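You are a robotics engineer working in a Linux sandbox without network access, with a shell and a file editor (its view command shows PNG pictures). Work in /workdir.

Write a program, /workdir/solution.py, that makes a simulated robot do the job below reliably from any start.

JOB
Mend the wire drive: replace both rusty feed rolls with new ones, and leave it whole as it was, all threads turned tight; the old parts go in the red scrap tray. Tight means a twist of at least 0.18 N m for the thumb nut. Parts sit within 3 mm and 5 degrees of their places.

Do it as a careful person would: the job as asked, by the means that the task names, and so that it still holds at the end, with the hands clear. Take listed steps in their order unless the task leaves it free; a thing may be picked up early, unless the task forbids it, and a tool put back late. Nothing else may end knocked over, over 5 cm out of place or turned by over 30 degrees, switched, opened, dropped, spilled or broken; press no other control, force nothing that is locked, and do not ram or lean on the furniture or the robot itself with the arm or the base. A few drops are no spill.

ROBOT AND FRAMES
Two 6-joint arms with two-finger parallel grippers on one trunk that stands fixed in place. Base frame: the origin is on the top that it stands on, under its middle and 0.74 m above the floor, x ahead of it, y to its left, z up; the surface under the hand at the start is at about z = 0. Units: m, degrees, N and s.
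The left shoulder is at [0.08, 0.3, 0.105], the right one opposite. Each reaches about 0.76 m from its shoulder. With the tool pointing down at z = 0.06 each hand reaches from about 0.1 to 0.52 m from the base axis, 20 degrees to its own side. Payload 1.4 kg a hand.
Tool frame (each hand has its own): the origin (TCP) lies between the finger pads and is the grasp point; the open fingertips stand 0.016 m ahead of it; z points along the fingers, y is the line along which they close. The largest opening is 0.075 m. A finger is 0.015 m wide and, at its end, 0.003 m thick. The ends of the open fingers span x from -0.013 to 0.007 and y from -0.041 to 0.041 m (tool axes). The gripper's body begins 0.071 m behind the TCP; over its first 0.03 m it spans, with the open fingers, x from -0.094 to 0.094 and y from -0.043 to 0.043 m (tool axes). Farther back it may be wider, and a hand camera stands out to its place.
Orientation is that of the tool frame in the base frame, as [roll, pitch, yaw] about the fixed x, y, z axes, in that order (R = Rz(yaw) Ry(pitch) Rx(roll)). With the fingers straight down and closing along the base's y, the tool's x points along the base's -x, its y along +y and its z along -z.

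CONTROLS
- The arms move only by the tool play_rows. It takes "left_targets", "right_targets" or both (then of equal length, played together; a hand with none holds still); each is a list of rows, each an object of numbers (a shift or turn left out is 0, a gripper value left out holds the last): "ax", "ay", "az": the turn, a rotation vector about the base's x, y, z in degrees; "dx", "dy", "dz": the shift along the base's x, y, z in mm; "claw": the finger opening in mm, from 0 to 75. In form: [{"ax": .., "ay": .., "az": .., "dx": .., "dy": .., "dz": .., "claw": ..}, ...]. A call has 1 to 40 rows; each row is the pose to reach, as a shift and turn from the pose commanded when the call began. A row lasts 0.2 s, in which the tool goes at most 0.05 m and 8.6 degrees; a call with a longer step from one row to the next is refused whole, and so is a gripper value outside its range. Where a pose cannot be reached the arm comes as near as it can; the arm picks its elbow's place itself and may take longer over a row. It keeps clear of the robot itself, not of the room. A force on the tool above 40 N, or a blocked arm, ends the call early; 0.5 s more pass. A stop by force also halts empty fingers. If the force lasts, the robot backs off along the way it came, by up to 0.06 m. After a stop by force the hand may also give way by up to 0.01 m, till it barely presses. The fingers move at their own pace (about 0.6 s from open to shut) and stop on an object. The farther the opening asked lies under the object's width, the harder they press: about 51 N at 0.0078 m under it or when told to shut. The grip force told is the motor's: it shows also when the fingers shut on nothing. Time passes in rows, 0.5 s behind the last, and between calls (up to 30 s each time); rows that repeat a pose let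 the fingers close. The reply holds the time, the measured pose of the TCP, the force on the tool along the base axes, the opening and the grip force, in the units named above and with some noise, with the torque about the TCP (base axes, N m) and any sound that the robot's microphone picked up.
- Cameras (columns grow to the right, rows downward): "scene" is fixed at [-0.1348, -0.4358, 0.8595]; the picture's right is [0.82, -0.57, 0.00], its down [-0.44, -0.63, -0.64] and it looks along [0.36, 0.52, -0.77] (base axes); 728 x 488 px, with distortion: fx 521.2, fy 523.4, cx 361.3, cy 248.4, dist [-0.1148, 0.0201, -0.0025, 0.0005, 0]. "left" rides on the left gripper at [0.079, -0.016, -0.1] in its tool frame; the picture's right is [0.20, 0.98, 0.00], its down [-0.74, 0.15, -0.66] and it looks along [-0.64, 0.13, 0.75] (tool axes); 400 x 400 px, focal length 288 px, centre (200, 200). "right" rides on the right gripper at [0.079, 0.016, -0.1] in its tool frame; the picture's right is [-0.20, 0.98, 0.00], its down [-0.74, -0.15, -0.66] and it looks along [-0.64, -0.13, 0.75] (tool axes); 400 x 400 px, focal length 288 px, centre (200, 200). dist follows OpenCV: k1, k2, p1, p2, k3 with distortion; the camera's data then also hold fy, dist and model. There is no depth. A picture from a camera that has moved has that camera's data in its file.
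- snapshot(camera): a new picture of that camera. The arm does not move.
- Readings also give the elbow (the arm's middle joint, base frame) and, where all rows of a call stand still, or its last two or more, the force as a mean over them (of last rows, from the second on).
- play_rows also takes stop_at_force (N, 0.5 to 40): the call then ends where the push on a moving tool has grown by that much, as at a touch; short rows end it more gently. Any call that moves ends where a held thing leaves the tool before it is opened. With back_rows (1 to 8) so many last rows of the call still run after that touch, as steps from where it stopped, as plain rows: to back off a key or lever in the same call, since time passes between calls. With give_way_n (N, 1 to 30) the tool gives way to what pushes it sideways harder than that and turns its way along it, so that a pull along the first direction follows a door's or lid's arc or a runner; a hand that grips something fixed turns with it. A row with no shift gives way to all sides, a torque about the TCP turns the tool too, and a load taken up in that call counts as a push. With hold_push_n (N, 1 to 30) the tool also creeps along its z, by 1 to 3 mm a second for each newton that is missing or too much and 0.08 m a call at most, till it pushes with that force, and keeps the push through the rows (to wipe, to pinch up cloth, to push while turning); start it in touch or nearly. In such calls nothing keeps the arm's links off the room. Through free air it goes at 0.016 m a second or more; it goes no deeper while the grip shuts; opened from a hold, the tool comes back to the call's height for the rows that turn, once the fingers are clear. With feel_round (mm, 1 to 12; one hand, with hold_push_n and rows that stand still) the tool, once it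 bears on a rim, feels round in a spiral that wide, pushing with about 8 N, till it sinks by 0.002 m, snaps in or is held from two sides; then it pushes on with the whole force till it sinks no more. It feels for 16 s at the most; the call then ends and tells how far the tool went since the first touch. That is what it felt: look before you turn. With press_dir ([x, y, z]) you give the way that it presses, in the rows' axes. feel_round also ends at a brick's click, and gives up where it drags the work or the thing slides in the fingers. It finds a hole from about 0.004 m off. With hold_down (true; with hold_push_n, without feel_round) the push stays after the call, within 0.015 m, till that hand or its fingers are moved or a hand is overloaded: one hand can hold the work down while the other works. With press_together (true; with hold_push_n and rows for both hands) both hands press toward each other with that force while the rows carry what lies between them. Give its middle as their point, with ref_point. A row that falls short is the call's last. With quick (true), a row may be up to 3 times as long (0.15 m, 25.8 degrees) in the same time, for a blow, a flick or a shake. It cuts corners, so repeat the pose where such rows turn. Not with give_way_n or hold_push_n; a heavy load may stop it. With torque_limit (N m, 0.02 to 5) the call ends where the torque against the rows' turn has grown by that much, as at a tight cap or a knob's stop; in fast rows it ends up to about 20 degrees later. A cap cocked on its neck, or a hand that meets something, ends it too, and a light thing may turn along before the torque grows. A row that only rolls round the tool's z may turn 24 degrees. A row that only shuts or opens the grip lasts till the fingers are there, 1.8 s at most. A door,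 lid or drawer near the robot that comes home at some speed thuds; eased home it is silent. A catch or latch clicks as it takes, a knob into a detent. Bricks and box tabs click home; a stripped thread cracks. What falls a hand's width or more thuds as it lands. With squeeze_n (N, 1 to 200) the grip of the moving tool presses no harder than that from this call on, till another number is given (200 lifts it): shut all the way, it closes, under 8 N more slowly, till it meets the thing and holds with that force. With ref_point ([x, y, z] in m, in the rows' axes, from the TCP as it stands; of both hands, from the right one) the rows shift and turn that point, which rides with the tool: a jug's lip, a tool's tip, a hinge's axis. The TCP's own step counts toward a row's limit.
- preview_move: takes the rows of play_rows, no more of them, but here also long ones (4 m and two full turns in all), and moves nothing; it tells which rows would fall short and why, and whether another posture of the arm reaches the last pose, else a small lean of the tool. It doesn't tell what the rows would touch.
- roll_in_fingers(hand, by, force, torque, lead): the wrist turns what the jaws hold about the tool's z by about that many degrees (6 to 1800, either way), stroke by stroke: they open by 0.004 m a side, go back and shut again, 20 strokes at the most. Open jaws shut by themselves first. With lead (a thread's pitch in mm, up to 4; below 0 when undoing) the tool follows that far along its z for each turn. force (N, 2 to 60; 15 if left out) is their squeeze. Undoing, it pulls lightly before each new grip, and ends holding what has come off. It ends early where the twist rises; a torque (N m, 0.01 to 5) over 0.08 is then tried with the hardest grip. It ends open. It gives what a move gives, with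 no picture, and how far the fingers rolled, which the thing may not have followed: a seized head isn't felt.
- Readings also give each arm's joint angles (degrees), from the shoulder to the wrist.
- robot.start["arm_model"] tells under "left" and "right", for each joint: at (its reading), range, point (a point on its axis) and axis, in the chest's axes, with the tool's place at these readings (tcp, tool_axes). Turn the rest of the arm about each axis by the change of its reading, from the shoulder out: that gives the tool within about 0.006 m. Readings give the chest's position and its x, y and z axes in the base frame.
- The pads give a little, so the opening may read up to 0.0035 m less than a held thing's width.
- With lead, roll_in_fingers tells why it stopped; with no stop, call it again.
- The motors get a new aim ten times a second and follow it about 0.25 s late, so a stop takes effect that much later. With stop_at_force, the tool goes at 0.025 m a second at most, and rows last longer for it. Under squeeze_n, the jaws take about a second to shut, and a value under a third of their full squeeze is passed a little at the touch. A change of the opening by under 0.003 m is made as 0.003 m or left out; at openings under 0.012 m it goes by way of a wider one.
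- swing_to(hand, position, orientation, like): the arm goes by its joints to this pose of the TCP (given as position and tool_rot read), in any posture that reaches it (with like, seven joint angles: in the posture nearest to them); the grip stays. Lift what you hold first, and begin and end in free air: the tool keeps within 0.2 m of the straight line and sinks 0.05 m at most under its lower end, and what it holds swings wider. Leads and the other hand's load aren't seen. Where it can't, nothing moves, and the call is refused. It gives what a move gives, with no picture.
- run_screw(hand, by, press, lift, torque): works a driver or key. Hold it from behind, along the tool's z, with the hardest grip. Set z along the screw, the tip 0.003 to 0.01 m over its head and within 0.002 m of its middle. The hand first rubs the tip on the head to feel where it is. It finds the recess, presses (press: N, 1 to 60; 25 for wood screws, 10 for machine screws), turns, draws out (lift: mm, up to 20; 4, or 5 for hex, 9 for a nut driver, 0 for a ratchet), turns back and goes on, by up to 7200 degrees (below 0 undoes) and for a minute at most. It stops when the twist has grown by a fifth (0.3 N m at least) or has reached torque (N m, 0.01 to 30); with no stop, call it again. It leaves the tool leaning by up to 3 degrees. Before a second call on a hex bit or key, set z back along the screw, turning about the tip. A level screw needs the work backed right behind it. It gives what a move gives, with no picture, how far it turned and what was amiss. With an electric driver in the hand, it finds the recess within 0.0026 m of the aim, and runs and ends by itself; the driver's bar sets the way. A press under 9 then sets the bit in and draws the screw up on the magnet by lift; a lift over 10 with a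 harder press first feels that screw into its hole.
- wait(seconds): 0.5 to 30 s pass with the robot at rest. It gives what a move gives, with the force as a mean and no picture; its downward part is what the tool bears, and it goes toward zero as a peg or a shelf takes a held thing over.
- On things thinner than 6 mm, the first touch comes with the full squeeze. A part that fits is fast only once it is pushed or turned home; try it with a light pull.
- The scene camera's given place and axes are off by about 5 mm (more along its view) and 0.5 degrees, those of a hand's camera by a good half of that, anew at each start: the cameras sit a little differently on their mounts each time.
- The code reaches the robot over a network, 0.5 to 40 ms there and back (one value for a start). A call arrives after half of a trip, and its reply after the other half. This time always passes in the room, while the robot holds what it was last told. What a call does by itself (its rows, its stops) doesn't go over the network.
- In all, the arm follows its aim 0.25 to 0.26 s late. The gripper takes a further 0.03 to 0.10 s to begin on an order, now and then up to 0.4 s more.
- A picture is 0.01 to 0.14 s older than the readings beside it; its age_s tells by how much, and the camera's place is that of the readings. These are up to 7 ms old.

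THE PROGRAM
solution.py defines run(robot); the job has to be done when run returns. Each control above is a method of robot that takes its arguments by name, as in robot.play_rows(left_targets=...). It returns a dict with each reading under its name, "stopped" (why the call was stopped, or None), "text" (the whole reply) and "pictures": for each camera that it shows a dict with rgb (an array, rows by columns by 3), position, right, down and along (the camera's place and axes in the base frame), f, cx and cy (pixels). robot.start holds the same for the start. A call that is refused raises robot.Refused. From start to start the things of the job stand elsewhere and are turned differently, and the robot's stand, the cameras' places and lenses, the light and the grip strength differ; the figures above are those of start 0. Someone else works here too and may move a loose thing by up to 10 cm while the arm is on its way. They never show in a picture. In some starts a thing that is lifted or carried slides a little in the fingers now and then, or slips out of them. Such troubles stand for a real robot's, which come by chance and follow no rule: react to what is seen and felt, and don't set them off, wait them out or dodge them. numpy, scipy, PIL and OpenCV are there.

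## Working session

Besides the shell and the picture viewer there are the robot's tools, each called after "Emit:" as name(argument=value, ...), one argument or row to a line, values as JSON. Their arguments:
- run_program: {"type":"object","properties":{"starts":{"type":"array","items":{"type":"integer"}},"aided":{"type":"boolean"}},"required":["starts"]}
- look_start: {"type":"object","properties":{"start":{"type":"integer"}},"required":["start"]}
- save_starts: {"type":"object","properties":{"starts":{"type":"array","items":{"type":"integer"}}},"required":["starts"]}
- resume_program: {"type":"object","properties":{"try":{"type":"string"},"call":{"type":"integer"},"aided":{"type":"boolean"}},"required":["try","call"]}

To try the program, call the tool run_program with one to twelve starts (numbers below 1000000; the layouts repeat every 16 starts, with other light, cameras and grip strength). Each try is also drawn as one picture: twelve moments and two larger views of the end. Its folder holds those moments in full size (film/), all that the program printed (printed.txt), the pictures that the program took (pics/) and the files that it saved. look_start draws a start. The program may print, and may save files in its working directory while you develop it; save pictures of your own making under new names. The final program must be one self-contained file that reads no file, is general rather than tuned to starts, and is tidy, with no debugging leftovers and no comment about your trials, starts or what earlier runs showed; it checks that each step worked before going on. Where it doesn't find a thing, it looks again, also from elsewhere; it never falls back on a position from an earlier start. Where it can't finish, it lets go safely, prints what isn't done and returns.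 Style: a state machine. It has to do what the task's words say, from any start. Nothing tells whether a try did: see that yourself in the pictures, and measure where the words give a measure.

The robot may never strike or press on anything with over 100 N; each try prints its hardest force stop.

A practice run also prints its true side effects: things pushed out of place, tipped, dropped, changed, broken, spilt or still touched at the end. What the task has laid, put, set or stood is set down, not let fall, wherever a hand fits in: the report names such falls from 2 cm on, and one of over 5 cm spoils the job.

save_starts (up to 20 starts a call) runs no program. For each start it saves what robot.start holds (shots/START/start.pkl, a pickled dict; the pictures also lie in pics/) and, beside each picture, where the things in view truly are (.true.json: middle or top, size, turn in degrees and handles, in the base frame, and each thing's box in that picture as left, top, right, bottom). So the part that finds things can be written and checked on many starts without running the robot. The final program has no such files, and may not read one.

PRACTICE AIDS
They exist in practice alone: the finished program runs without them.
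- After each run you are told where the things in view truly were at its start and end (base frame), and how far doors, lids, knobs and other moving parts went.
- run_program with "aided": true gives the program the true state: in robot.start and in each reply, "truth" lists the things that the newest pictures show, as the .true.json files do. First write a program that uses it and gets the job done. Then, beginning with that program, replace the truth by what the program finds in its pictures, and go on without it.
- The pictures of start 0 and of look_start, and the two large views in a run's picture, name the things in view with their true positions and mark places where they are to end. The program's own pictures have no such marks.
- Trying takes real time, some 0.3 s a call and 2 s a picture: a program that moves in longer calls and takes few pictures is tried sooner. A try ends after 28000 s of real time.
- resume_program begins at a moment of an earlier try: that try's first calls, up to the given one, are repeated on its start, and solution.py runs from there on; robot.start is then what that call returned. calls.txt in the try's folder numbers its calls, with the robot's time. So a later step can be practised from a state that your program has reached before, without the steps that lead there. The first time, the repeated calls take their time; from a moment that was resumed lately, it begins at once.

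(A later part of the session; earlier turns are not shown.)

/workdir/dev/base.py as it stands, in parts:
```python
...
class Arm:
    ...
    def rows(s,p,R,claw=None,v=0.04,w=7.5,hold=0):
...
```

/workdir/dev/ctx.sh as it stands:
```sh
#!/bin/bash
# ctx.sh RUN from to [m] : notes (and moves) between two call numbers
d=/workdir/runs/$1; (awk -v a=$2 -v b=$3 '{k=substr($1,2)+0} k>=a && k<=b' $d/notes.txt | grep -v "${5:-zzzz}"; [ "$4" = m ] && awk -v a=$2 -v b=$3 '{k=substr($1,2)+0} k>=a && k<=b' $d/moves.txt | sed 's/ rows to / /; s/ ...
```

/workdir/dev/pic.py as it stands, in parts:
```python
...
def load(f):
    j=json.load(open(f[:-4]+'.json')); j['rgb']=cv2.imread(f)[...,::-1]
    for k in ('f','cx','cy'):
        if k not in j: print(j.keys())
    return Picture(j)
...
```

Emit:
run_program(
  starts=[32,33,34,35,46,42,37,39,43,47,48,49],
  aided=true,
)

```text
start 32: the program ran to its end; ended at 980 s after 698 calls; force stops 0; side effects: none; picture: runs/025_start32/film.png
truly, at the start (base frame, m): new feed roll middle [0.147, -0.223, 0.006], turned -41.0 degrees; new feed roll middle [0.163, -0.049, 0.006], turned 6.0 degrees; roll guard middle [0.238, 0.0, 0.111], turned -90.0 degrees; scrap top [0.32, 0.3, 0.004], turned -90.0 degrees; red scrap tray middle [0.32, 0.3, 0.015], turned -90.0 degrees; peg board middle [0.25, -0.27, 0.01], turned -90.0 degrees; leaflet middle [0.625, 0.11, 0.133], turned -100.0 degrees
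truly, at the end (base frame, m): roll guard middle [0.238, 0.0, 0.111], turned -90.0 degrees; rusty feed roll middle [0.319, 0.331, 0.01], turned -81.0 degrees; rusty feed roll middle [0.319, 0.27, 0.01], turned 20.0 degrees; scrap top [0.32, 0.3, 0.004], turned -90.0 degrees; red scrap tray middle [0.32, 0.3, 0.015], turned -90.0 degrees; peg board middle [0.25, -0.27, 0.01], turned -90.0 degrees
done: both rolls are replaced, both nuts tight, the guard clicked home, the old rolls in the tray

start 33: the program ran to its end; ended at 1005 s after 709 calls; force stops 0; side effects: none; picture: runs/025_start33/film.png
truly, at the start (base frame, m): new feed roll middle [0.433, -0.29, 0.006], turned 124.0 degrees; new feed roll middle [0.286, -0.463, 0.006], turned -33.0 degrees; roll guard middle [0.288, -0.05, 0.111], turned -90.0 degrees; scrap top [0.37, 0.25, 0.004], turned -90.0 degrees; red scrap tray middle [0.37, 0.25, 0.015], turned -90.0 degrees; peg board middle [0.3, -0.32, 0.01], turned -90.0 degrees; leaflet middle [0.67, -0.036, 0.133], turned -96.0 degrees
truly, at the end (base frame, m): roll guard middle [0.288, -0.05, 0.111], turned -90.0 degrees; rusty feed roll middle [0.37, 0.282, 0.01], turned -65.0 degrees; rusty feed roll middle [0.369, 0.221, 0.01], turned -78.0 degrees; scrap top [0.37, 0.25, 0.004], turned -90.0 degrees; peg board middle [0.3, -0.32, 0.01], turned -90.0 degrees; red scrap tray middle [0.37, 0.25, 0.015], turned -90.0 degrees
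GUARD_OFF: the spot for the guard is not free
NUT_ON: the thumb nut is not where it was
done: both rolls are replaced, both nuts tight, the guard clicked home, the old rolls in the tray

start 34: the program ran to its end; ended at 1103 s after 721 calls; force stops 0; side effects: none; picture: runs/025_start34/film.png
truly, at the start (base frame, m): new feed roll middle [0.278, -0.081, 0.013], turned -5.0 degrees; new feed roll middle [0.101, 0.072, 0.006], turned 56.0 degrees; roll guard middle [0.188, 0.05, 0.111], turned -90.0 degrees; rusty feed roll middle [0.204, 0.083, 0.096], turned -90.0 degrees; rusty feed roll middle [0.204, 0.017, 0.096], turned -90.0 degrees; scrap top [0.27, 0.35, 0.004], turned -90.0 degrees; red scrap tray middle [0.27, 0.35, 0.015], turned -90.0 degrees; peg board middle [0.278, -0.174, 0.01], turned -67.0 degrees; leaflet middle [0.554, 0.157, 0.133], turned -88.0 degrees
truly, at the end (base frame, m): new feed roll middle [0.204, 0.017, 0.096], turned 150.0 degrees; new feed roll middle [0.204, 0.083, 0.096], turned 99.0 degrees; roll guard middle [0.188, 0.05, 0.111], turned -90.0 degrees; rusty feed roll middle [0.264, 0.378, 0.01], turned -20.0 degrees; rusty feed roll middle [0.269, 0.32, 0.01], turned 30.0 degrees; scrap top [0.27, 0.35, 0.004], turned -90.0 degrees; red scrap tray middle [0.27, 0.35, 0.015], turned -90.0 degrees; peg board middle [0.278, -0.174, 0.01], turned -67.0 degrees
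ROLL_ON: the new roll can't be made out
done: both rolls are replaced, both nuts tight, the guard clicked home, the old rolls in the tray

start 35: the program ran to its end; ended at 1818 s after 1702 calls; force stops 0; side effects: none; picture: runs/025_start35/film.png
truly, at the start (base frame, m): new feed roll middle [0.427, -0.239, 0.006], turned 134.0 degrees; new feed roll middle [0.227, -0.132, 0.006], turned -162.0 degrees; roll guard middle [0.288, 0.0, 0.111], turned -90.0 degrees; rusty feed roll middle [0.304, 0.033, 0.096], turned -90.0 degrees; rusty feed roll middle [0.304, -0.033, 0.096], turned -90.0 degrees; scrap top [0.37, 0.3, 0.004], turned -90.0 degrees; red scrap tray middle [0.37, 0.3, 0.015], turned -90.0 degrees; peg board middle [0.3, -0.27, 0.01], turned -90.0 degrees; leaflet middle [0.628, 0.013, 0.133], turned -105.0 degrees
truly, at the end (base frame, m): new feed roll middle [0.304, 0.033, 0.096], turned -155.0 degrees; new feed roll middle [0.304, -0.033, 0.096], turned -149.0 degrees; roll guard middle [0.288, 0.0, 0.112], turned -90.0 degrees; rusty feed roll middle [0.37, 0.332, 0.01], turned -11.0 degrees; rusty feed roll middle [0.37, 0.267, 0.01], turned -80.0 degrees; scrap top [0.37, 0.3, 0.004], turned -90.0 degrees; red scrap tray middle [0.37, 0.3, 0.015], turned -90.0 degrees; peg board middle [0.3, -0.27, 0.01], turned -90.0 degrees
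PRESS_GUARD: the guard did not click home and was put on anew
PRESS_GUARD: the guard did not click home and was put on anew
PRESS_GUARD: the guard did not click home and was put on anew
PRESS_GUARD: the guard did not click home and was put on anew
PRESS_GUARD: the guard did not click home and was put on anew
PRESS_GUARD: the guard did not click home and was put on anew
PRESS_GUARD: the guard did not click home and was put on anew
PRESS_GUARD: the guard did not click home and was put on anew
not done

start 46: the program ran to its end; ended at 1800 s after 1650 calls; force stops 0; side effects: none; picture: runs/025_start46/film.png
truly, at the start (base frame, m): new feed roll middle [0.185, -0.064, 0.006], turned -102.0 degrees; new feed roll middle [0.335, -0.149, 0.006], turned 142.0 degrees; roll guard middle [0.288, 0.0, 0.111], turned -90.0 degrees; scrap top [0.37, 0.3, 0.004], turned -90.0 degrees; red scrap tray middle [0.37, 0.3, 0.015], turned -90.0 degrees; peg board middle [0.3, -0.27, 0.01], turned -90.0 degrees; leaflet middle [0.622, -0.102, 0.133], turned -83.0 degrees
truly, at the end (base frame, m): roll guard middle [0.288, 0.0, 0.112], turned -90.0 degrees; rusty feed roll middle [0.371, 0.331, 0.01], turned -61.0 degrees; rusty feed roll middle [0.368, 0.271, 0.01], turned 30.0 degrees; scrap top [0.37, 0.3, 0.004], turned -90.0 degrees; red scrap tray middle [0.37, 0.3, 0.015], turned -90.0 degrees; peg board middle [0.3, -0.27, 0.01], turned -90.0 degrees
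PRESS_GUARD: the guard did not click home and was put on anew
PRESS_GUARD: the guard did not click home and was put on anew
PRESS_GUARD: the guard did not click home and was put on anew
PRESS_GUARD: the guard did not click home and was put on anew
PRESS_GUARD: the guard did not click home and was put on anew
PRESS_GUARD: the guard did not click home and was put on anew
PRESS_GUARD: the guard did not click home and was put on anew
PRESS_GUARD: the guard did not click home and was put on anew
not done

start 42: the program ran to its end; ended at 3698 s after 1383 calls; force stops 0; side effects: none; picture: runs/025_start42/film.png
truly, at the start (base frame, m): new feed roll middle [0.183, -0.173, 0.006], turned -104.0 degrees; new feed roll middle [0.427, -0.313, 0.006], turned 27.0 degrees; roll guard middle [0.288, -0.1, 0.111], turned -90.0 degrees; scrap top [0.37, 0.2, 0.004], turned -90.0 degrees; red scrap tray middle [0.37, 0.2, 0.015], turned -90.0 degrees; peg board middle [0.3, -0.37, 0.01], turned -90.0 degrees; leaflet middle [0.617, -0.047, 0.133], turned -93.0 degrees
truly, at the end (base frame, m): new feed roll middle [0.427, -0.313, 0.006], turned 27.0 degrees; thumb nut middle [0.304, -0.067, 0.111], turned -90.0 degrees; thumb nut middle [0.304, -0.133, 0.111], turned -90.0 degrees; roll guard middle [0.16, -0.093, 0.032], turned -91.0 degrees; rusty feed roll middle [0.304, -0.067, 0.096], turned -90.0 degrees; rusty feed roll middle [0.304, -0.133, 0.096], turned -90.0 degrees; peg board middle [0.3, -0.37, 0.01], turned -90.0 degrees; red scrap tray middle [0.37, 0.2, 0.015], turned -90.0 degrees
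GUARD_OFF: stopped in row 13 (right hand): the held thing left the tool; the commanded pose is now the measured one
FIND_PARTS: the new roll is nowhere to be seen
FIND_PARTS: the new roll is nowhere to be seen
FIND_PARTS: the new roll is nowhere to be seen
FIND_PARTS: the new roll is nowhere to be seen
FIND_PARTS: the new roll is nowhere to be seen
FIND_PARTS: the new roll is nowhere to be seen
FIND_PARTS: the new roll is nowhere to be seen
FIND_PARTS: the new roll is nowhere to be seen
not done

start 37: the program ran to its end; ended at 1234 s after 763 calls; force stops 0; side effects: none; picture: runs/025_start37/film.png
truly, at the start (base frame, m): new feed roll middle [0.274, -0.376, 0.006], turned -124.0 degrees; new feed roll middle [0.457, -0.363, 0.014], turned -132.0 degrees; roll guard middle [0.288, -0.1, 0.111], turned -90.0 degrees; scrap top [0.37, 0.2, 0.004], turned -90.0 degrees; peg board middle [0.409, -0.344, 0.01], turned -83.0 degrees; red scrap tray middle [0.37, 0.2, 0.015], turned -90.0 degrees; leaflet middle [0.609, 0.008, 0.133], turned -72.0 degrees
truly, at the end (base frame, m): roll guard middle [0.288, -0.1, 0.111], turned -90.0 degrees; rusty feed roll middle [0.369, 0.231, 0.01], turned 82.0 degrees; rusty feed roll middle [0.369, 0.171, 0.01], turned 60.0 degrees; scrap top [0.37, 0.2, 0.004], turned -90.0 degrees; peg board middle [0.409, -0.344, 0.01], turned -83.0 degrees; red scrap tray middle [0.37, 0.2, 0.015], turned -90.0 degrees
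SCRAP_ROLL: stopped in row 7 (left hand): the held thing left the tool; the commanded pose is now the measured one
SCRAP_ROLL: the left arm can't follow that way
done: both rolls are replaced, both nuts tight, the guard clicked home, the old rolls in the tray

start 39: the program ran to its end; ended at 1125 s after 790 calls; force stops 0; side effects: none; picture: runs/025_start39/film.png
truly, at the start (base frame, m): new feed roll middle [0.236, -0.023, 0.006], turned 72.0 degrees; new feed roll middle [0.114, -0.113, 0.006], turned 166.0 degrees; roll guard middle [0.288, 0.1, 0.111], turned -90.0 degrees; scrap top [0.37, 0.4, 0.004], turned -90.0 degrees; red scrap tray middle [0.37, 0.4, 0.015], turned -90.0 degrees; peg board middle [0.3, -0.17, 0.01], turned -90.0 degrees; leaflet middle [0.622, 0.18, 0.133], turned -76.0 degrees
truly, at the end (base frame, m): roll guard middle [0.288, 0.1, 0.111], turned -90.0 degrees; rusty feed roll middle [0.371, 0.369, 0.01], turned 39.0 degrees; rusty feed roll middle [0.37, 0.429, 0.01], turned 50.0 degrees; scrap top [0.37, 0.4, 0.004], turned -90.0 degrees; red scrap tray middle [0.37, 0.4, 0.015], turned -90.0 degrees; peg board middle [0.3, -0.17, 0.01], turned -90.0 degrees
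GUARD_ON: the guard does not go down on its seat
INSPECT: the scrap is not as it was left
INSPECT: the scrap is not as it was left
INSPECT: the scrap is not as it was left
INSPECT: the scrap is not as it was left
INSPECT: the scrap is not as it was left
done: both rolls are replaced, both nuts tight, the guard clicked home, the old rolls in the tray

start 43: the program ran to its end; ended at 5629 s after 2320 calls; force stops 0; side effects: none; picture: runs/025_start43/film.png
truly, at the start (base frame, m): new feed roll middle [0.114, -0.105, 0.006], turned 7.0 degrees; roll guard middle [0.188, 0.1, 0.111], turned -90.0 degrees; scrap top [0.27, 0.4, 0.004], turned -90.0 degrees; red scrap tray middle [0.27, 0.4, 0.015], turned -90.0 degrees; peg board middle [0.2, -0.17, 0.01], turned -90.0 degrees; leaflet middle [0.54, 0.025, 0.133], turned -82.0 degrees
truly, at the end (base frame, m): new feed roll middle [0.204, 0.133, 0.096], turned 8.0 degrees; new feed roll middle [0.204, 0.067, 0.096], turned 52.0 degrees; thumb nut middle [0.204, 0.133, 0.11], turned 44.0 degrees; thumb nut middle [0.204, 0.067, 0.11], turned 103.0 degrees; roll guard middle [0.267, 0.583, 0.025], turned 1.0 degrees; rusty feed roll middle [0.27, 0.432, 0.01], turned 70.0 degrees; rusty feed roll middle [0.269, 0.37, 0.01], turned 0.0 degrees; scrap top [0.27, 0.4, 0.004], turned -90.0 degrees; red scrap tray middle [0.27, 0.4, 0.015], turned -90.0 degrees; peg board middle [0.2, -0.17, 0.01], turned -90.0 degrees
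NUT_ON: the thumb nut is not where it was
GUARD_ON: the guard is not where it was
GUARD_ON: the guard is not where it was
FIND_PARTS: the guard is nowhere to be seen
GUARD_ON: the guard is not where it was
FIND_PARTS: the guard is nowhere to be seen
GUARD_ON: the guard is not where it was
GUARD_ON: the guard is not where it was
FIND_PARTS: the guard is nowhere to be seen
FIND_PARTS: the guard is nowhere to be seen
FIND_PARTS: the guard is nowhere to be seen
GUARD_ON: the guard is not where it was
GUARD_ON: the guard is not where it was
FIND_PARTS: the guard is nowhere to be seen
FIND_PARTS: the guard is nowhere to be seen
FIND_PARTS: the guard is nowhere to be seen
not done

start 47: the program ran to its end; ended at 1898 s after 1716 calls; force stops 0; side effects: none; picture: runs/025_start47/film.png
truly, at the start (base frame, m): new feed roll middle [0.418, -0.259, 0.006], turned -73.0 degrees; new feed roll middle [0.118, -0.153, 0.006], turned -52.0 degrees; roll guard middle [0.288, 0.0, 0.111], turned -90.0 degrees; scrap top [0.37, 0.3, 0.004], turned -90.0 degrees; red scrap tray middle [0.37, 0.3, 0.015], turned -90.0 degrees; peg board middle [0.3, -0.27, 0.01], turned -90.0 degrees; leaflet middle [0.66, -0.102, 0.133], turned -90.0 degrees
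truly, at the end (base frame, m): roll guard middle [0.288, 0.0, 0.112], turned -90.0 degrees; rusty feed roll middle [0.372, 0.332, 0.01], turned -61.0 degrees; rusty feed roll middle [0.369, 0.27, 0.01], turned 23.0 degrees; scrap top [0.37, 0.3, 0.004], turned -90.0 degrees; peg board middle [0.3, -0.27, 0.01], turned -90.0 degrees; red scrap tray middle [0.37, 0.3, 0.015], turned -90.0 degrees
ROLL_ON: the new roll is not where it was
PRESS_GUARD: the guard did not click home and was put on anew
PRESS_GUARD: the guard did not click home and was put on anew
PRESS_GUARD: the guard did not click home and was put on anew
PRESS_GUARD: the guard did not click home and was put on anew
PRESS_GUARD: the guard did not click home and was put on anew
PRESS_GUARD: the guard did not click home and was put on anew
PRESS_GUARD: the guard did not click home and was put on anew
PRESS_GUARD: the guard did not click home and was put on anew
not done

start 48: the program ran to its end; ended at 1261 s after 990 calls; force stops 0; side effects: none; picture: runs/025_start48/film.png
truly, at the start (base frame, m): new feed roll middle [0.147, -0.223, 0.006], turned -41.0 degrees; new feed roll middle [0.163, -0.049, 0.006], turned 6.0 degrees; roll guard middle [0.238, 0.0, 0.111], turned -90.0 degrees; scrap top [0.32, 0.3, 0.004], turned -90.0 degrees; red scrap tray middle [0.32, 0.3, 0.015], turned -90.0 degrees; peg board middle [0.25, -0.27, 0.01], turned -90.0 degrees; leaflet middle [0.625, 0.11, 0.133], turned -100.0 degrees
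truly, at the end (base frame, m): roll guard middle [0.238, 0.0, 0.111], turned -90.0 degrees; rusty feed roll middle [0.321, 0.329, 0.01], turned 87.0 degrees; rusty feed roll middle [0.32, 0.269, 0.01], turned -80.0 degrees; scrap top [0.32, 0.3, 0.004], turned -90.0 degrees; red scrap tray middle [0.32, 0.3, 0.015], turned -90.0 degrees; peg board middle [0.25, -0.27, 0.01], turned -90.0 degrees
PRESS_GUARD: the guard did not click home and was put on anew
PRESS_GUARD: the guard did not click home and was put on anew
done: both rolls are replaced, both nuts tight, the guard clicked home, the old rolls in the tray

start 49: the program ran to its end; ended at 1210 s after 900 calls; force stops 0; side effects: none; picture: runs/025_start49/film.png
truly, at the start (base frame, m): new feed roll middle [0.433, -0.29, 0.006], turned 124.0 degrees; new feed roll middle [0.286, -0.463, 0.006], turned -33.0 degrees; roll guard middle [0.288, -0.05, 0.111], turned -90.0 degrees; scrap top [0.37, 0.25, 0.004], turned -90.0 degrees; red scrap tray middle [0.37, 0.25, 0.015], turned -90.0 degrees; peg board middle [0.3, -0.32, 0.01], turned -90.0 degrees; leaflet middle [0.67, -0.036, 0.133], turned -96.0 degrees
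truly, at the end (base frame, m): roll guard middle [0.288, -0.05, 0.111], turned -90.0 degrees; rusty feed roll middle [0.37, 0.281, 0.01], turned -51.0 degrees; rusty feed roll middle [0.369, 0.22, 0.01], turned -78.0 degrees; scrap top [0.37, 0.25, 0.004], turned -90.0 degrees; peg board middle [0.3, -0.32, 0.01], turned -90.0 degrees; red scrap tray middle [0.37, 0.25, 0.015], turned -90.0 degrees
NUT_ON: the thumb nut is not where it was
NUT_ON: the thumb nut is not where it was
GUARD_ON: the guard does not go down on its seat
done: both rolls are replaced, both nuts tight, the guard clicked home, the old rolls in the tray
```

```bash
cd /workdir; for s in 32 33 34 37 39 49 48; do echo "== $s"; grep -h "press with\|snapped" runs/025_start$s/notes.txt | cut -c1-100 | tail -4; done; echo; grep -n "STATE" runs/025_start35/notes.txt | sed -n 13,18p
```

```text
== 32
#641 press with left 1.0297952432083628 19.999999999999996 -59.999999999999986
#664 snapped set() [ 0.7 -0.6 43.1]
#666 press with left 0.8144273699770079 9.999999999999998 -59.99999999999999
#693 snapped {'snap', 'heard'} [-1.   0.8 41.2]
== 33
#677 press with right 0.7459639256211048 9.999999999999998 40.0
#703 snapped {'heard', 'snap'} [-1.3 -1.  41.9]
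== 34
#694 press with left 1.0547783119997085 9.999999999999998 -59.99999999999999
#716 snapped {'snap', 'heard'} [-1.6 -0.2 35.2]
== 37
#735 press with right 0.6007902954551859 9.999999999999998 40.0
#757 snapped {'heard', 'snap'} [-0.8  0.3 38.4]
== 39
#702 press with left 0.6126067266242285 9.999999999999998 -40.0
#725 snapped {'heard', 'snap'} [ 0.1 -0.4 38.1]
== 49
#845 press with right 1.0589211050084464 20.0 40.0
#870 snapped set() [-1.1 -0.6 44.4]
#872 press with right 0.7155732569905674 9.999999999999998 40.0
#894 snapped {'snap', 'heard'} [-0.3 -0.9 38.5]
== 48
#936 press with right 0.9265432110568345 9.999999999999998 59.99999999999999
#960 snapped set() [-1.   0.5 42.8]
#962 press with right 0.7010035636021361 9.999999999999998 59.99999999999999
#984 snapped {'heard', 'snap'} [-1.3 -0.9 38.8]

276:#489 STATE NUT_ON t=696 cpu=58
308:#544 STATE TIGHTEN t=756 cpu=64
326:#619 STATE GUARD_ON t=867 cpu=67
365:#673 STATE PRESS_GUARD t=920 cpu=72
473:#793 STATE RECOVER t=1025 cpu=83
475:#797 STATE PRESS_GUARD t=1029 cpu=83
```

```bash
cd /workdir; dev/ctx.sh 025_start35 660 702 - "locate\|grip 0\|drive 0"; echo;  dev/ctx.sh 025_start33 695 704 - "locate\|grip 0\|drive 0"
```

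```text
#660 lower z 157.8 lag [-0.2 0.4 -2.1] F [1.4, -2.5, 1.3]
#661 lower z 155.6 lag [0.1 0.6 -2.3] F [3.5, -8.2, 5.0]
#662 lower z 154.2 lag [-0.2 0.7 -1.7] F [2.9, -6.8, 3.4]
#663 lower z 152.0 lag [0.1 0.8 -1.9] F [2.3, -4.6, 3.1]
#664 lower z 150.2 lag [-0.4 0.6 -1.6] F [1.2, -2.0, 1.9]
#665 lower z 148.2 lag [0. 0.9 -1.7] F [2.5, -7.4, 3.0]
#666 lower z 147.1 lag [-0.3 0.5 -0.8] F [0.4, -1.5, 0.5]
#667 lower z 146.7 lag [-0.2 1.4 0.8] F [1.6, -4.0, 4.0]
#668 lower z 146.3 lag [-0.6 1. 2.4] F [-0.1, -2.5, 3.3]
#669 lower z 146.3 lag [-0.6 1.3 4.4] F [1.2, -1.8, 5.3]
#669 left [-0.7 1.2 0.3]
#673 STATE PRESS_GUARD t=920 cpu=72
#673 press with left 0.7773430752284964 9.999999999999998 -59.99999999999999
#679 hover error [0.8 0.7 2. ] 0.507791183472245
#680 press [-1.1 -1.5 3.1] lag [-0.9 -1.2 -1.3] [2.9, -3.7, 3.5] [0.1 0. -0.1]
#681 press [-0.9 -0.4 0.8] lag [-0.7 -0. -0.6] [-3.2, 2.4, -3.0] [0. 0. 0.1]
#682 press [-1.8 -1. 0.6] lag [-1.6 -0.7 2.2] [0.5, 1.2, -0.4] [0. 0. -0.1]
#683 press [-1.2 -0.4 0.4] lag [-0.9 -0. 5. ] [-0.2, -1.9, 4.1] [0.1 0.1 0. ]
#684 press [-1.6 -0.5 0. ] lag [-1.3 -0.1 7.7] [1.0, -1.9, 5.8] [0.1 0.1 0. ]
#685 press [-1.6 -0.4 0. ] lag [-1.4 -0. 10.6] [-0.2, -1.4, 6.8] [0.2 0.1 0. ]
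#686 press [-1.5 -0.1 -0.3] lag [-1.2 0.3 13.3] [0.8, -1.3, 8.0] [0.2 0.1 -0. ]
#687 press [-1.5 -0. -0.5] lag [-1.2 0.4 16.1] [0.2, -2.3, 9.0] [0.2 0.2 0. ]
#688 press [-1.6 0.1 -0.9] lag [-1.3 0.5 18.7] [0.3, -1.4, 10.7] [0.3 0.1 0. ]
#689 press [-1.6 0.1 -1. ] lag [-1.4 0.4 21.6] [0.0, -0.7, 11.1] [0.2 0.2 0. ]
#690 press [-2. -0. -1.4] lag [-1.8 0.4 24.2] [0.6, -0.2, 12.3] [0.3 0.2 0. ]
#691 press [-2.1 -0.1 -1.6] lag [-1.9 0.3 27. ] [-0.7, -0.1, 13.6] [0.3 0.2 0. ]
#692 press [-2.1 0.2 -2. ] lag [-1.9 0.5 29.6] [-0.2, 0.1, 14.2] [0.4 0.2 0.1]
#693 press [-2.4 -0. -2.3] lag [-2.2 0.3 32.3] [0.2, -1.7, 17.0] [0.4 0.3 0. ]
#694 press [-2.7 0.1 -2.5] lag [-2.4 0.4 35.1] [-0.5, 0.2, 16.6] [0.5 0.3 0. ]
#695 press [-2.3 0.4 -2.6] lag [-2.1 0.8 38. ] [0.0, -1.0, 17.4] [0.5 0.3 0.1]
#696 press [-3.1 -0.2 -3. ] lag [-2.9 0.2 40.6] [-1.9, 0.4, 19.2] [0.5 0.3 -0. ]
#697 press [-2.8 0.3 -3.2] lag [-2.5 0.6 43.4] [-1.9, 2.1, 18.5] [0.5 0.3 -0. ]
#697 snapped set() [-2.5 0.6 43.4]
#699 press with left 0.7214821363785446 9.999999999999998 -59.99999999999999

#695 press [-0.7 -0. 0.7] lag [-0.8 0.1 19.8] [1.8, 3.4, 12.9] [-0.1 0. -0. ]
#696 press [-0.9 -0.1 0.6] lag [-0.9 -0. 22.7] [1.1, 0.6, 12.9] [-0.1 0. 0. ]
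#697 press [-0.6 -0.4 0.5] lag [-0.6 -0.2 25.6] [0.8, 1.0, 13.2] [-0.1 0.1 -0.1]
#698 press [-0.3 -0.7 0.2] lag [-0.3 -0.5 28.3] [1.0, 1.3, 18.1] [-0.1 0.1 -0.1]
#699 press [-0.5 -0.6 0.2] lag [-0.5 -0.5 31.3] [-0.2, 1.1, 15.9] [-0.1 0. -0.1]
#700 press [-0.6 -0.6 -0. ] lag [-0.6 -0.5 34.1] [-0.1, 0.2, 17.9] [-0.1 0. -0.1]
#701 press [-0.6 -0.4 -0.3] lag [-0.6 -0.3 36.8] [-0.3, -0.9, 18.9] [-0.1 0. -0.1]
#702 press [-0.7 -0.5 -0.5] lag [-0.7 -0.4 39.6] [-1.4, -1.0, 20.5] [-0.1 0.1 -0. ]
#703 TXT ['heard: snap']
#703 press [-1.3 -1.1 -1.2] lag [-1.3 -1. 41.9] [-1.5, -0.7, 19.6] [-0.1 0. -0. ]
#703 snapped {'heard', 'snap'} [-1.3 -1. 41.9]
```

```bash
cd /workdir; n=$(grep -m1 "TROUBLE" runs/025_start42/notes.txt | cut -d' ' -f1 | tr -d '#'); echo $n; dev/ctx.sh 025_start42 $((n-4)) $((n+32)) m "drive 0\|scrap tray\|peg board"; cat > dev/rows.py <<'E'
import pickle,sys,numpy as np
np.set_printoptions(precision=0,suppress=True,linewidth=200)
for i,r in enumerate(pickle.load(open('/workdir/runs/%s/rows.pkl'%sys.argv[1],'rb'))[int(sys.argv[2])]): print(i+1,np.array(list(r.values())))
E
python3 dev/rows.py 025_start42 $n
```

```text
38
#34 locate new roll 0.79 52 at [438.1 -311.2 0.7] tilt 0 err [11.1 1.8 -5.3] t0
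#34 hover error [0.4 -0.1 1. ] 0.3210916389040993
#35 down lag [0.3 -0.9 -0.7]
#35 down lag then [0.3 -0.9 -0.7]
#35 r 3 [-0.3 -0. -21.2 0. -0.1 -0. ] | p [286.9 -108. 141.3] j [41.9 0.5 99.6 66.6 102.7 40.6] w 63.9 F [2.8, 4.5, 4.1]
#36 r 1 [0. 0. 0. 0. 0. -0. 0.] | p [286.6 -107.5 141.3] j [42. 0.4 99.7 66.5 102.6 40.6] w 49.3 F [0.5, 1.1, 0.1]
#37 r 2 [0. 0. 0. 0. -0. 0.] | p [286.6 -107.5 141.3] j [42. 0.4 99.7 66.5 102.6 40.6] w 49.3 F [1.5, 1.9, 1.2]
#38 TXT ['heard: pop, thud', 'stopped in row 13 (right hand): the held thing left the tool; the commanded pose is now the measured one']
#38 TROUBLE GUARD_OFF stopped in row 13 (right hand): the held thing left the tool; the commanded pose is now the measured one
#38 STATE RECOVER t=92 cpu=14
#38 r 13 [0.5 0.5 49.1 0. -0. 0. ] | p [286.3 -108.6 189.8] j [42. 2. 87. 77.7 102.9 40.5] w 0.0 F [0.9, 0.4, 0.8]
#39 r 1 [-0. -0. -0. 0. -0. -0.] | p [286.3 -108.6 189.8] j [42. 2. 86.9 77.7 103. 40.5] w 0.0 F [0.0, 1.0, 0.9]
#40 r 3 [0. 0. 0. 0. 0. 0. 0.] | p [286.3 -108.6 189.8] j [42. 2. 86.9 77.7 103. 40.5] w 0.0 F [0.3, -0.1, -0.6]
#41 r 1 [0. 0. 0. 0. 0. 0. 14.] | p [286.5 -108.7 189.8] j [42. 2. 86.9 77.7 103. 40.5] w 13.9 F [-0.1, -0.1, 0.3]
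#42 r 2 [0.1 0.1 7.1 0. -0. 0. ] | p [285.9 -109.1 196.9] j [42. 2.1 85.1 79.3 103. 40.5] w 13.9 F [-2.3, -2.2, -3.7]
#43 locate new roll 0.82 64 at [439.2 -312.5 -0.8] tilt 0 err [12.2 0.5 -6.8] t0
#43 STATE FIND_PARTS t=96 cpu=15
#44 r 18 [-29.2 -384.3 19.1 1.6 0. -44.8] | p [256.3 -492.7 217.8] j [-44.7 -2.6 85.1 79.6 89.8 0.4] w 13.9 F [-0.6, 1.6, -2.4]
#45 search guard [163.5 -70.6 46.5] 2 342
#46 r 19 [-82.7 397.4 -89. 21.1 26.4 4.2 75. ] | p [172.9 -95.6 127.1] j [39.6 -6.1 114.1 76.6 74.8 79.2] w 74.8 F [0.5, 0.4, 3.1]
#47 locate new roll 0.13 12 at [192. -175.5 3.6] tilt 0 err [-235. 137.5 -2.4] t0
#47 locate guard 0.69 188 at [178.1 -77.2 -12. ] tilt 0 err [18.1 15.8 -44. ] t146
#47 STATE FIND_PARTS t=107 cpu=17
#48 r 19 [83.9 -397.6 89.3 -21.2 -26.5 -4.5] | p [257. -491.5 216. ] j [-44.6 -2.7 85.7 79.2 89.5 0.8] w 74.8 F [-0.5, 2.1, -1.9]
#49 search new roll [180. -160. 12.] 0 335
#50 r 31 [-85.8 330.5 -120.2 -19.7 40.6 140.1 75. ] | p [173.6 -161. 98.9] j [65.9 -0.3 115.7 78.6 98. -33.1] w 74.8 F [-1.6, 0.4, 2.7]
#51 locate guard 0.66 193 at [179.8 -83.4 -21.1] tilt 0 err [19.8 9.6 -53.1] t146
#51 locate new roll 0.14 23 at [189.2 -171.8 2. ] tilt 29 err [6.2 1.2 -4. ] t0
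#51 search new roll [192. -179.5 12. ] 1 325
#52 r 4 [9.2 -19. -3.1 -0.3 0.5 -0.1 75. ] | p [181.4 -179.2 95. ] j [62.1 -2.5 118.8 77.9 98.4 -37.2] w 74.8 F [0.5, 1.7, 1.8]
#53 locate guard 0.61 168 at [177.4 -75.1 -28.8] tilt 1 err [17.4 17.9 -60.8] t146
#53 locate new roll 0.15 23 at [171.6 -189.6 4.9] tilt 0 err [-11.4 -16.6 -1.1] t0
#53 search new roll [140. -160. 12.] 0 320
#54 r 21 [-29.2 6.8 2. -2.6 -2. -100.3 75. ] | p [153.3 -174.2 96.6] j [35. -5.5 121.3 78.4 81.3 34.2] w 74.8 F [1.9, 2.4, 1.1]
#55 locate guard 0.48 108 at [179.9 -90.5 -25.5] tilt 0 err [19.9 2.5 -57.5] t146
#55 locate new roll 0.07 10 at [182.8 -181.6 4. ] tilt 0 err [-0.2 -8.6 -2. ] t0
#55 search new roll [180. -240. 12.] 0 315
#56 r 14 [36.5 -85.5 0.6 0.3 0.3 -40.1 75. ] | p [189.3 -259.9 96.8] j [-5.5 -10.4 125.8 79.3 80.3 34.2] w 74.8 F [1.9, 0.1, 2.1]
#57 locate new roll 0.56 63 at [187.9 -160.6 -9.1] tilt 14 err [4.9 12.4 -15.1] t0
#57 search new roll [220. -240. 12.] 0 306
#58 r 10 [40.4 0.3 0.1 -0.6 -0.2 0.6 75. ] | p [229.3 -260.5 97.6] j [-4. -2. 117.8 78.1 80.9 35.3] w 74.8 F [1.4, -0.5, 2.2]
#59 search new roll [100. -160. 12.] 0 302
#60 r 15 [-116.7 87.3 -0.5 -0.1 0.3 40.1 75. ] | p [113.6 -172.3 97.4] j [42.1 -12.4 127. 78.8 79.5 41.1] w 74.8 F [-2.6, -2.8, 0.5]
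#61 locate guard 0.52 98 at [165.8 -83.8 26.9] tilt 3 err [5.8 9.2 -5.1] t146
#61 locate new roll 0.11 13 at [154.1 -190.6 2.4] tilt 10 err [-28.9 -17.6 -3.6] t0
#61 search new roll [260. -240. 12.] 0 298
#62 r 16 [152.2 -91.3 -1. -0.4 -0. -60.1 75. ] | p [264.2 -263.4 96.2] j [-8.9 0.7 115.3 75.5 77.9 50. ] w 74.8 F [-4.6, -0.2, -1.1]
#63 search new roll [300. -200. 12.] 0 295
#64 r 16 [35.9 42.1 47.1 -1.5 0.7 -40.2 75. ] | p [300.8 -221.4 140.7] j [-1.9 -8.7 113. 75.9 74.5 98.7] w 74.8 F [3.2, -1.2, 2.7]
#65 locate guard 0.61 60 at [144.4 -79.4 -17.2] tilt 1 err [-15.6 13.6 -49.2] t146
#65 locate new roll 0.78 72 at [434.3 -304.4 -2.7] tilt 0 err [7.3 8.6 -8.7] t0
#65 locate new roll 0.52 60 at [183.9 -160.8 1.8] tilt 0 err [0.9 12.2 -4.2] t0
#65 search new roll [60. -160. 12.] 0 289
#66 r 28 [-228.9 52.4 -43.5 2.8 0.1 119.9 75. ] | p [73. -167.6 98.6] j [59.2 -13.1 127.2 79.4 79.7 38.6] w 74.8 F [0.0, 0.5, 2.4]
#67 locate guard 0.45 81 at [177.1 -87.5 -6.6] tilt 2 err [17.1 5.5 -38.6] t146
#67 search new roll [180. -320. 12.] 0 286
#68 r 23 [110.2 -176.1 -1.3 -0.1 0.1 -99.7 75. ] | p [183.3 -345.2 97.6] j [-43.5 -12.2 126.7 79.5 80.6 35.4] w 74.8 F [1.4, 1.3, 1.9]
#69 search new roll [340. -200. 12.] 0 278
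#70 r 14 [156.7 124. 45.4 -1.5 1.5 -20.1 75. ] | p [336.5 -221.4 141.1] j [-1.7 -0.9 105.8 75.2 74.5 98.5] w 74.8 F [-2.2, -0.5, -1.3]
1 [ 0.  0.  4.  0. -0.  0.]
2 [ 0.  0.  8.  0. -0.  0.]
3 [ 0.  0. 11.  0. -0.  0.]
4 [ 0.  0. 15.  0. -0.  0.]
5 [ 0.  0. 19.  0. -0.  0.]
6 [ 0.  0. 23.  0. -0.  0.]
7 [ 0.  0. 26.  0. -0.  0.]
8 [ 0.  0. 30.  0. -0.  0.]
9 [ 0.  0. 34.  0. -0.  0.]
10 [ 0.  0. 38.  0. -0.  0.]
11 [ 0.  0. 42.  0. -0.  0.]
12 [ 1.  0. 45.  0. -0.  0.]
13 [ 1.  0. 49.  0. -0.  0.]
```

```bash
cd /workdir; n=$(grep -m1 "TROUBLE" runs/025_start37/notes.txt | cut -d' ' -f1 | tr -d '#'); echo $n; dev/ctx.sh 025_start37 $((n-4)) $((n+50)) m "drive 0\|scrap tray\|peg board\|new roll" | head -70
```

```text
315
#311 l 1 [0. 0. 0. 0. -0. 0. 0.] | p [301.5 -65.8 115.9] j [55.5 38.3 54.5 75.9 81.7 -21.7] w 38.3 F [1.2, -1.3, 0.0]
#312 l 2 [0. 0. 0. 0. 0. 0.] | p [301.5 -65.8 115.9] j [55.5 38.3 54.5 75.9 81.7 -21.7] w 38.3 F [0.8, -1.1, -0.2]
#313 lifted lag [0.8 1. 0.7] 0.0383
#313 l 9 [-0.2 0.3 35.1 -0.1 -0.1 0. ] | p [302.2 -65. 151.2] j [55.4 41.7 40.3 86.5 81.7 -21.8] w 38.3 F [-3.9, 4.8, -6.1]
#314 grip 0.72 48 [-0.7 -0.1 1.5 -0.3 1. 0.1]
#315 TXT ['heard: thud', 'stopped in row 7 (left hand): the held thing left the tool; the commanded pose is now the measured one']
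#315 TROUBLE SCRAP_ROLL stopped in row 7 (left hand): the held thing left the tool; the commanded pose is now the measured one
#315 STATE RECOVER t=632 cpu=54
#315 l 18 [67.8 297. -88.1 1.4 -2.2 18.6] | p [370.3 80.6 190.1] j [35.1 23. 60.8 82.9 81.4 -33.2] w 0.0 F [-1.3, -0.1, -0.2]
#316 l 1 [-0. 0. -0. 0. -0. 0.] | p [370.3 80.5 190.1] j [35.1 23. 60.8 82.9 81.3 -33.2] w 0.0 F [0.9, -0.9, 0.3]
#317 l 3 [0. 0. 0. 0. -0. -0. 0.] | p [370.3 80.5 190.1] j [35.1 23. 60.8 82.9 81.3 -33.2] w 0.0 F [0.5, 0.0, 0.6]
#318 l 1 [0. 0. 0. 0. 0. 0. 14.] | p [370.2 80.4 190.1] j [35.1 23. 60.8 82.9 81.3 -33.2] w 14.0 F [-0.6, -0.2, 0.0]
#319 l 3 [-0.2 0.1 14.9 -0.4 -0.7 0. ] | p [369.6 80.5 204.5] j [35.1 23.6 56.4 86. 81.3 -33.2] w 14.0 F [-6.5, 5.3, -7.1]
#320 locate rusty roll 0.63 35 at [375.1 33. 10.3] tilt 0 err [10.1 1. 4.3] t0
#320 STATE SCRAP_ROLL t=636 cpu=55
#320 grip for rusty roll 3.515512632443696 ('left', -15, 40)
#321 l 31 [0.3 -45.2 -132.6 -1.6 45.6 136.3 75. ] | p [369.2 34.4 76.9] j [27.5 24.5 90.9 61.4 71.8 100.2] w 74.5 F [1.0, -1.4, 1.2]
#322 locate rusty roll 0.64 57 at [371.3 32.5 3.1] tilt 0 err [6.3 0.5 -2.9] t0
#323 l 1 [0. 0. 0. 0. -0. 0. 54.] | p [369.1 34.5 77.1] j [27.5 24.5 90.9 61.4 71.8 100.1] w 53.6 F [-1.2, 0.7, 0.3]
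#324 l 2 [-1.7 -1.3 -30.5 -0.4 -0.7 0.1] | p [368.6 34. 46. ] j [27.6 25.4 96.9 53.4 71.8 100.6] w 53.6 F [0.1, 0.0, 1.6]
#325 l 1 [-0.5 0. -3.7 -0.1 0.4 -0. ] | p [368. 34.4 42.4] j [27.5 25.8 97.2 53.2 71.6 100.4] w 53.6 F [0.7, -1.2, 0.6]
#326 locate rusty roll 0.59 62 at [370.7 32.3 2.1] tilt 0 err [5.7 0.3 -3.9] t0
#326 hover error [-0.4 -0.7 -2. ] 0.1321990746666892
#327 down lag [-0.6 -0.6 0.7]
#327 down lag then [-0.6 -0.6 0.7]
#327 l 3 [-0.4 -0.4 -16.5 0.2 -0. 0. ] | p [367.2 33. 25.6] j [27.7 27.4 99. 50. 71.7 100.5] w 53.6 F [-1.8, 1.0, 0.3]
#328 l 1 [0. 0. 0. 0. 0. 0. 0.] | p [367.6 32.7 25.7] j [27.7 27.2 99.2 49.7 71.6 100.6] w 38.9 F [-0.8, -0.3, 1.2]
#329 l 2 [0. 0. 0. -0. -0. 0.] | p [367.6 32.7 25.7] j [27.7 27.2 99.2 49.7 71.6 100.6] w 38.9 F [-0.5, 1.2, 0.7]
#330 lifted lag [-2.6 1. -9.6] 0.0389
#330 l 8 [-0.3 0.2 29.9 -0. -0. 0. ] | p [365.1 34.7 45.1] j [27.7 26. 96.1 55.2 71.6 100.6] w 38.9 F [-0.5, 0.9, -2.4]
#331 grip 0.78 68 [1.6 -0. 0.7 0.1 -0.6 0. ]
#332 l 40 [1.4 193.5 79.8 -1. -5.4 -161.7] | p [368.6 226.4 133.5] j [27. 18.7 84.7 83.6 102.7 -61.8] w 38.5 F [-0.1, -1.1, 0.9]
#333 l 4 [0.8 -0.4 -69.4 0. 0. -0. ] | p [370.1 224.7 63. ] j [27.1 21. 97.7 68.2 102.7 -61.7] w 38.5 F [1.7, -0.5, 2.3]
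#334 grip 0.84 73 [0. -0. 0.3 0.1 -0.3 0. ]
#335 l 2 [-1.8 -1. -24.9 -1.6 0.5 1.3] | p [368.2 224.7 38.8] j [26.5 22.4 101. 63.5 101.2 -61.4] w 38.5 F [3.0, -1.9, 0.6]
#336 l 1 [-2.3 1.8 -6.5 -0. -0.7 0.4] | p [364.9 226.5 29. ] j [26.4 22.3 103.5 61. 101.1 -61. ] w 38.5 F [6.2, -3.1, -0.4]
#337 lower z 29.2 lag [-0.1 -1.4 -0.8] F [3.2, -0.8, 1.1]
#337 l 1 [0. -0. -3. -0. -0. -0.] | p [365.3 225.4 26.9] j [26.5 22.4 103.8 60.3 101.1 -61. ] w 38.5 F [3.2, -0.8, 1.1]
#338 lower z 27.2 lag [0.6 -0.4 0.2] F [-0.1, -1.1, 2.4]
#338 l 1 [0.1 1.1 -3. 0.2 -0.4 0.1] | p [366.1 226.3 24.9] j [26.3 22.5 104.2 59.6 101.1 -61. ] w 38.5 F [-0.1, -1.1, 2.4]
#339 lower z 22.9 lag [-1. 1.2 -1.1] F [1.6, -1.0, -0.5]
#339 l 1 [-0.4 0.3 -3. 0.3 -0.2 -0.1] | p [364.5 227.9 20.5] j [26.4 22.4 105.5 58.3 101.5 -60.9] w 38.5 F [1.6, -1.0, -0.5]
#340 lower z 22.3 lag [-0.6 -0.2 1.3] F [-1.2, 0.8, 0.9]
#340 l 1 [0.9 -1. -3. 0. -0. -0. ] | p [364.9 226.5 19.9] j [26.6 22.5 105.5 58.1 101.5 -60.9] w 38.5 F [-1.2, 0.8, 0.9]
#341 lower z 22.0 lag [-0.3 -0. 4. ] F [0.8, -0.5, 3.2]
#341 set down at [373.9 231.5 1.9]
#341 l 1 [0. -0. -3. -0. -0. -0.] | p [365.3 226.7 19.7] j [26.5 22.5 105.5 58. 101.5 -60.9] w 38.5 F [0.8, -0.5, 3.2]
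#342 l 1 [-0.3 -0. 4. -0.2 -0.2 -0. ] | p [364.8 227. 20.1] j [26.5 22.4 105.5 58.2 101.5 -60.9] w 38.5 F [-1.6, 0.9, 0.1]
#343 l 1 [0. 0. 0. 0. 0. 0. 54.] | p [364.9 227. 20.1] j [26.5 22.4 105.5 58.2 101.5 -60.9] w 53.6 F [-1.6, 0.4, -0.3]
#344 l 4 [-0.3 0.1 24.4 -0. -0. -0. ] | p [363.8 227.4 40.9] j [26.5 20.8 102.7 62.9 101.5 -61. ] w 53.6 F [-1.2, 0.0, -1.8]
#345 locate rusty roll 0.60 63 at [372.6 233.2 10.6] tilt 1 err [3.6 2.2 0.6] t0
#345 STATE SCRAP_ROLL t=673 cpu=58
#345 grip for rusty roll 5.01183608444254 ('left', 20, 300)
#346 l 27 [-75.7 -337.3 74.1 -26. -4. 29.8 75. ] | p [289.8 -109.1 119.9] j [59.5 50. 33.2 83.9 87.3 2. ] w 74.5 F [-2.5, 4.1, -1.6]
#348 l 1 [0. 0. 0. 0. 0. -0. 54.] | p [290.3 -108.8 119.8] j [59.5 50.4 32.4 84.4 87.3 1.9] w 53.6 F [1.5, -1.6, 1.4]
#349 l 2 [10.9 -21.7 18.1 -8. -4.6 -0.2] | p [302.4 -129.3 133.1] j [59.4 45.6 39. 74.2 87.3 2. ] w 53.6 F [2.7, -5.0, -0.3]
#350 l 1 [-2.7 -1.9 0. -0.7 0.3 -0.7] | p [299.3 -131.8 132.7] j [59.7 45.4 39.5 73.6 86.6 1.8] w 53.6 F [-4.7, 7.0, -4.6]
#351 hover error [-0.5 -0.1 0.9] 0.4977827952124284
#352 down lag [0.2 -0.2 0.6]
#352 down lag then [0.2 -0.2 0.6]
#352 l 2 [-0.1 -0.4 -15. -0.1 0. 0. ] | p [299.1 -132.3 118.6] j [59.7 43.8 45.7 69.1 86.6 1.8] w 53.6 F [3.9, -6.0, 2.4]
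#353 l 1 [0. 0. 0. 0. 0. 0. 0.] | p [298.4 -132.1 118.7] j [59.7 42.8 47.4 67.9 86.4 1.9] w 38.9 F [2.7, -2.2, 1.4]
#354 TROUBLE SCRAP_ROLL the left arm can't follow that way
#354 STATE RECOVER t=688 cpu=61
#354 l 2 [0. 0. 0. -0. -0. -0.] | p [298.4 -132.1 118.7] j [59.7 42.8 47.4 67.9 86.4 1.9] w 38.9 F [2.2, -3.1, 1.8]
#355 l 1 [-0.4 -0. 0.6 0. -0.1 0.1] | p [298.3 -132.1 120.5] j [59.8 43.2 46.4 68.7 86.6 2. ] w 38.9 F [-1.4, 4.2, -3.1]
#356 l 3 [0. 0. 0. 0. -0. -0. 0.] | p [298.2 -132.1 120.6] j [59.8 43.2 46.4 68.7 86.6 2. ] w 38.9 F [-1.2, 3.5, -2.3]
#357 pull from z 111.6 rose 9.4 lag [-0.2 0.8 2.3] 0.0389
#357 l 1 [-0.1 0.1 9. -0. -0. 0. ] | p [298.1 -131.2 130. ] j [59.8 43.9 42.8 71.5 86.6 2. ] w 38.9 F [-2.3, 5.6, -4.5]
#358 l 3 [-0.1 0.2 16.1 -0.1 -0.1 0. ] | p [297.7 -131.1 146.6] j [59.8 45.9 35.2 76.8 86.5 2. ] w 38.9 F [-4.2, 7.0, -4.8]
```

```bash
cd /workdir; grep -n "lifted lag" runs/02[345]*/notes.txt | awk -F: '{f=$1; if(!(f in s)){s[f]=1; print}}' | sed 's/notes.txt:[0-9]*://' | cut -c6-100 | head -40; python3 dev/pic.py 025_start42 3 400 34 43 47 51 57 65
```

```text
023_start16/#36 lifted lag [ 0.   0.5 -0.7] 0.0493
023_start17/#61 lifted lag [-1.1 -0.7 -2. ] 0.0494
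023_start18/#47 lifted lag [ 0.1  0.9 -2.1] 0.0493
023_start21/#86 lifted lag [-2.1 -0.3 -2.1] 0.0492
023_start23/#39 lifted lag [-1.1  0.5 -0.8] 0.0492
023_start27/#34 lifted lag [-0.4  1.1 -3. ] 0.0494
024_start32/#34 lifted lag [-0.9  1.5 -0.6] 0.0492
024_start33/#38 lifted lag [-1.2 -1.6 -0.5] 0.0494
024_start34/#70 lifted lag [-0.3  0.9 -4.7] 0.0493
024_start35/#37 lifted lag [-0.6  1.5 -0.7] 0.0492
024_start36/#41 lifted lag [-0.9  1.1 -1.7] 0.0493
024_start38/#70 lifted lag [-1.7  0.6 -0.5] 0.0494
024_start40/#36 lifted lag [ 0.5 -2.1 -1.4] 0.0493
024_start41/#58 lifted lag [-1.6 -1.2 -0.8] 0.0493
024_start42/#35 lifted lag [-0.5 -0.7 -1.6] 0.0493
024_start44/#35 lifted lag [-2.6  0.4 -1.5] 0.0495
024_start45/#39 lifted lag [-0.4 -1.9 -1.7] 0.0493
024_start46/#55 lifted lag [-0.9  1.9 -0.3] 0.0493
025_start32/#37 lifted lag [-1.   1.  -0.6] 0.0492
025_start33/#44 lifted lag [-1.3 -1.2 -1.6] 0.0494
025_start34/#79 lifted lag [ 1.5  0.4 -1.6] 0.0493
025_start35/#35 lifted lag [-0.1  1.2  0.4] 0.0492
025_start37/#101 lifted lag [-0.4 -0.8 -1.9] 0.0493
025_start39/#39 lifted lag [-0.8  1.7  1.2] 0.0492
025_start43/#39 lifted lag [ 1.1 -0.  -1. ] 0.0493
025_start46/#39 lifted lag [-1.  -0.2 -1.7] 0.0493
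025_start47/#39 lifted lag [-0.9  1.7 -1.4] 0.0493
025_start48/#35 lifted lag [-0.6  1.6 -0.9] 0.0492
025_start49/#42 lifted lag [-1.7 -0.6 -1.3] 0.0494
```

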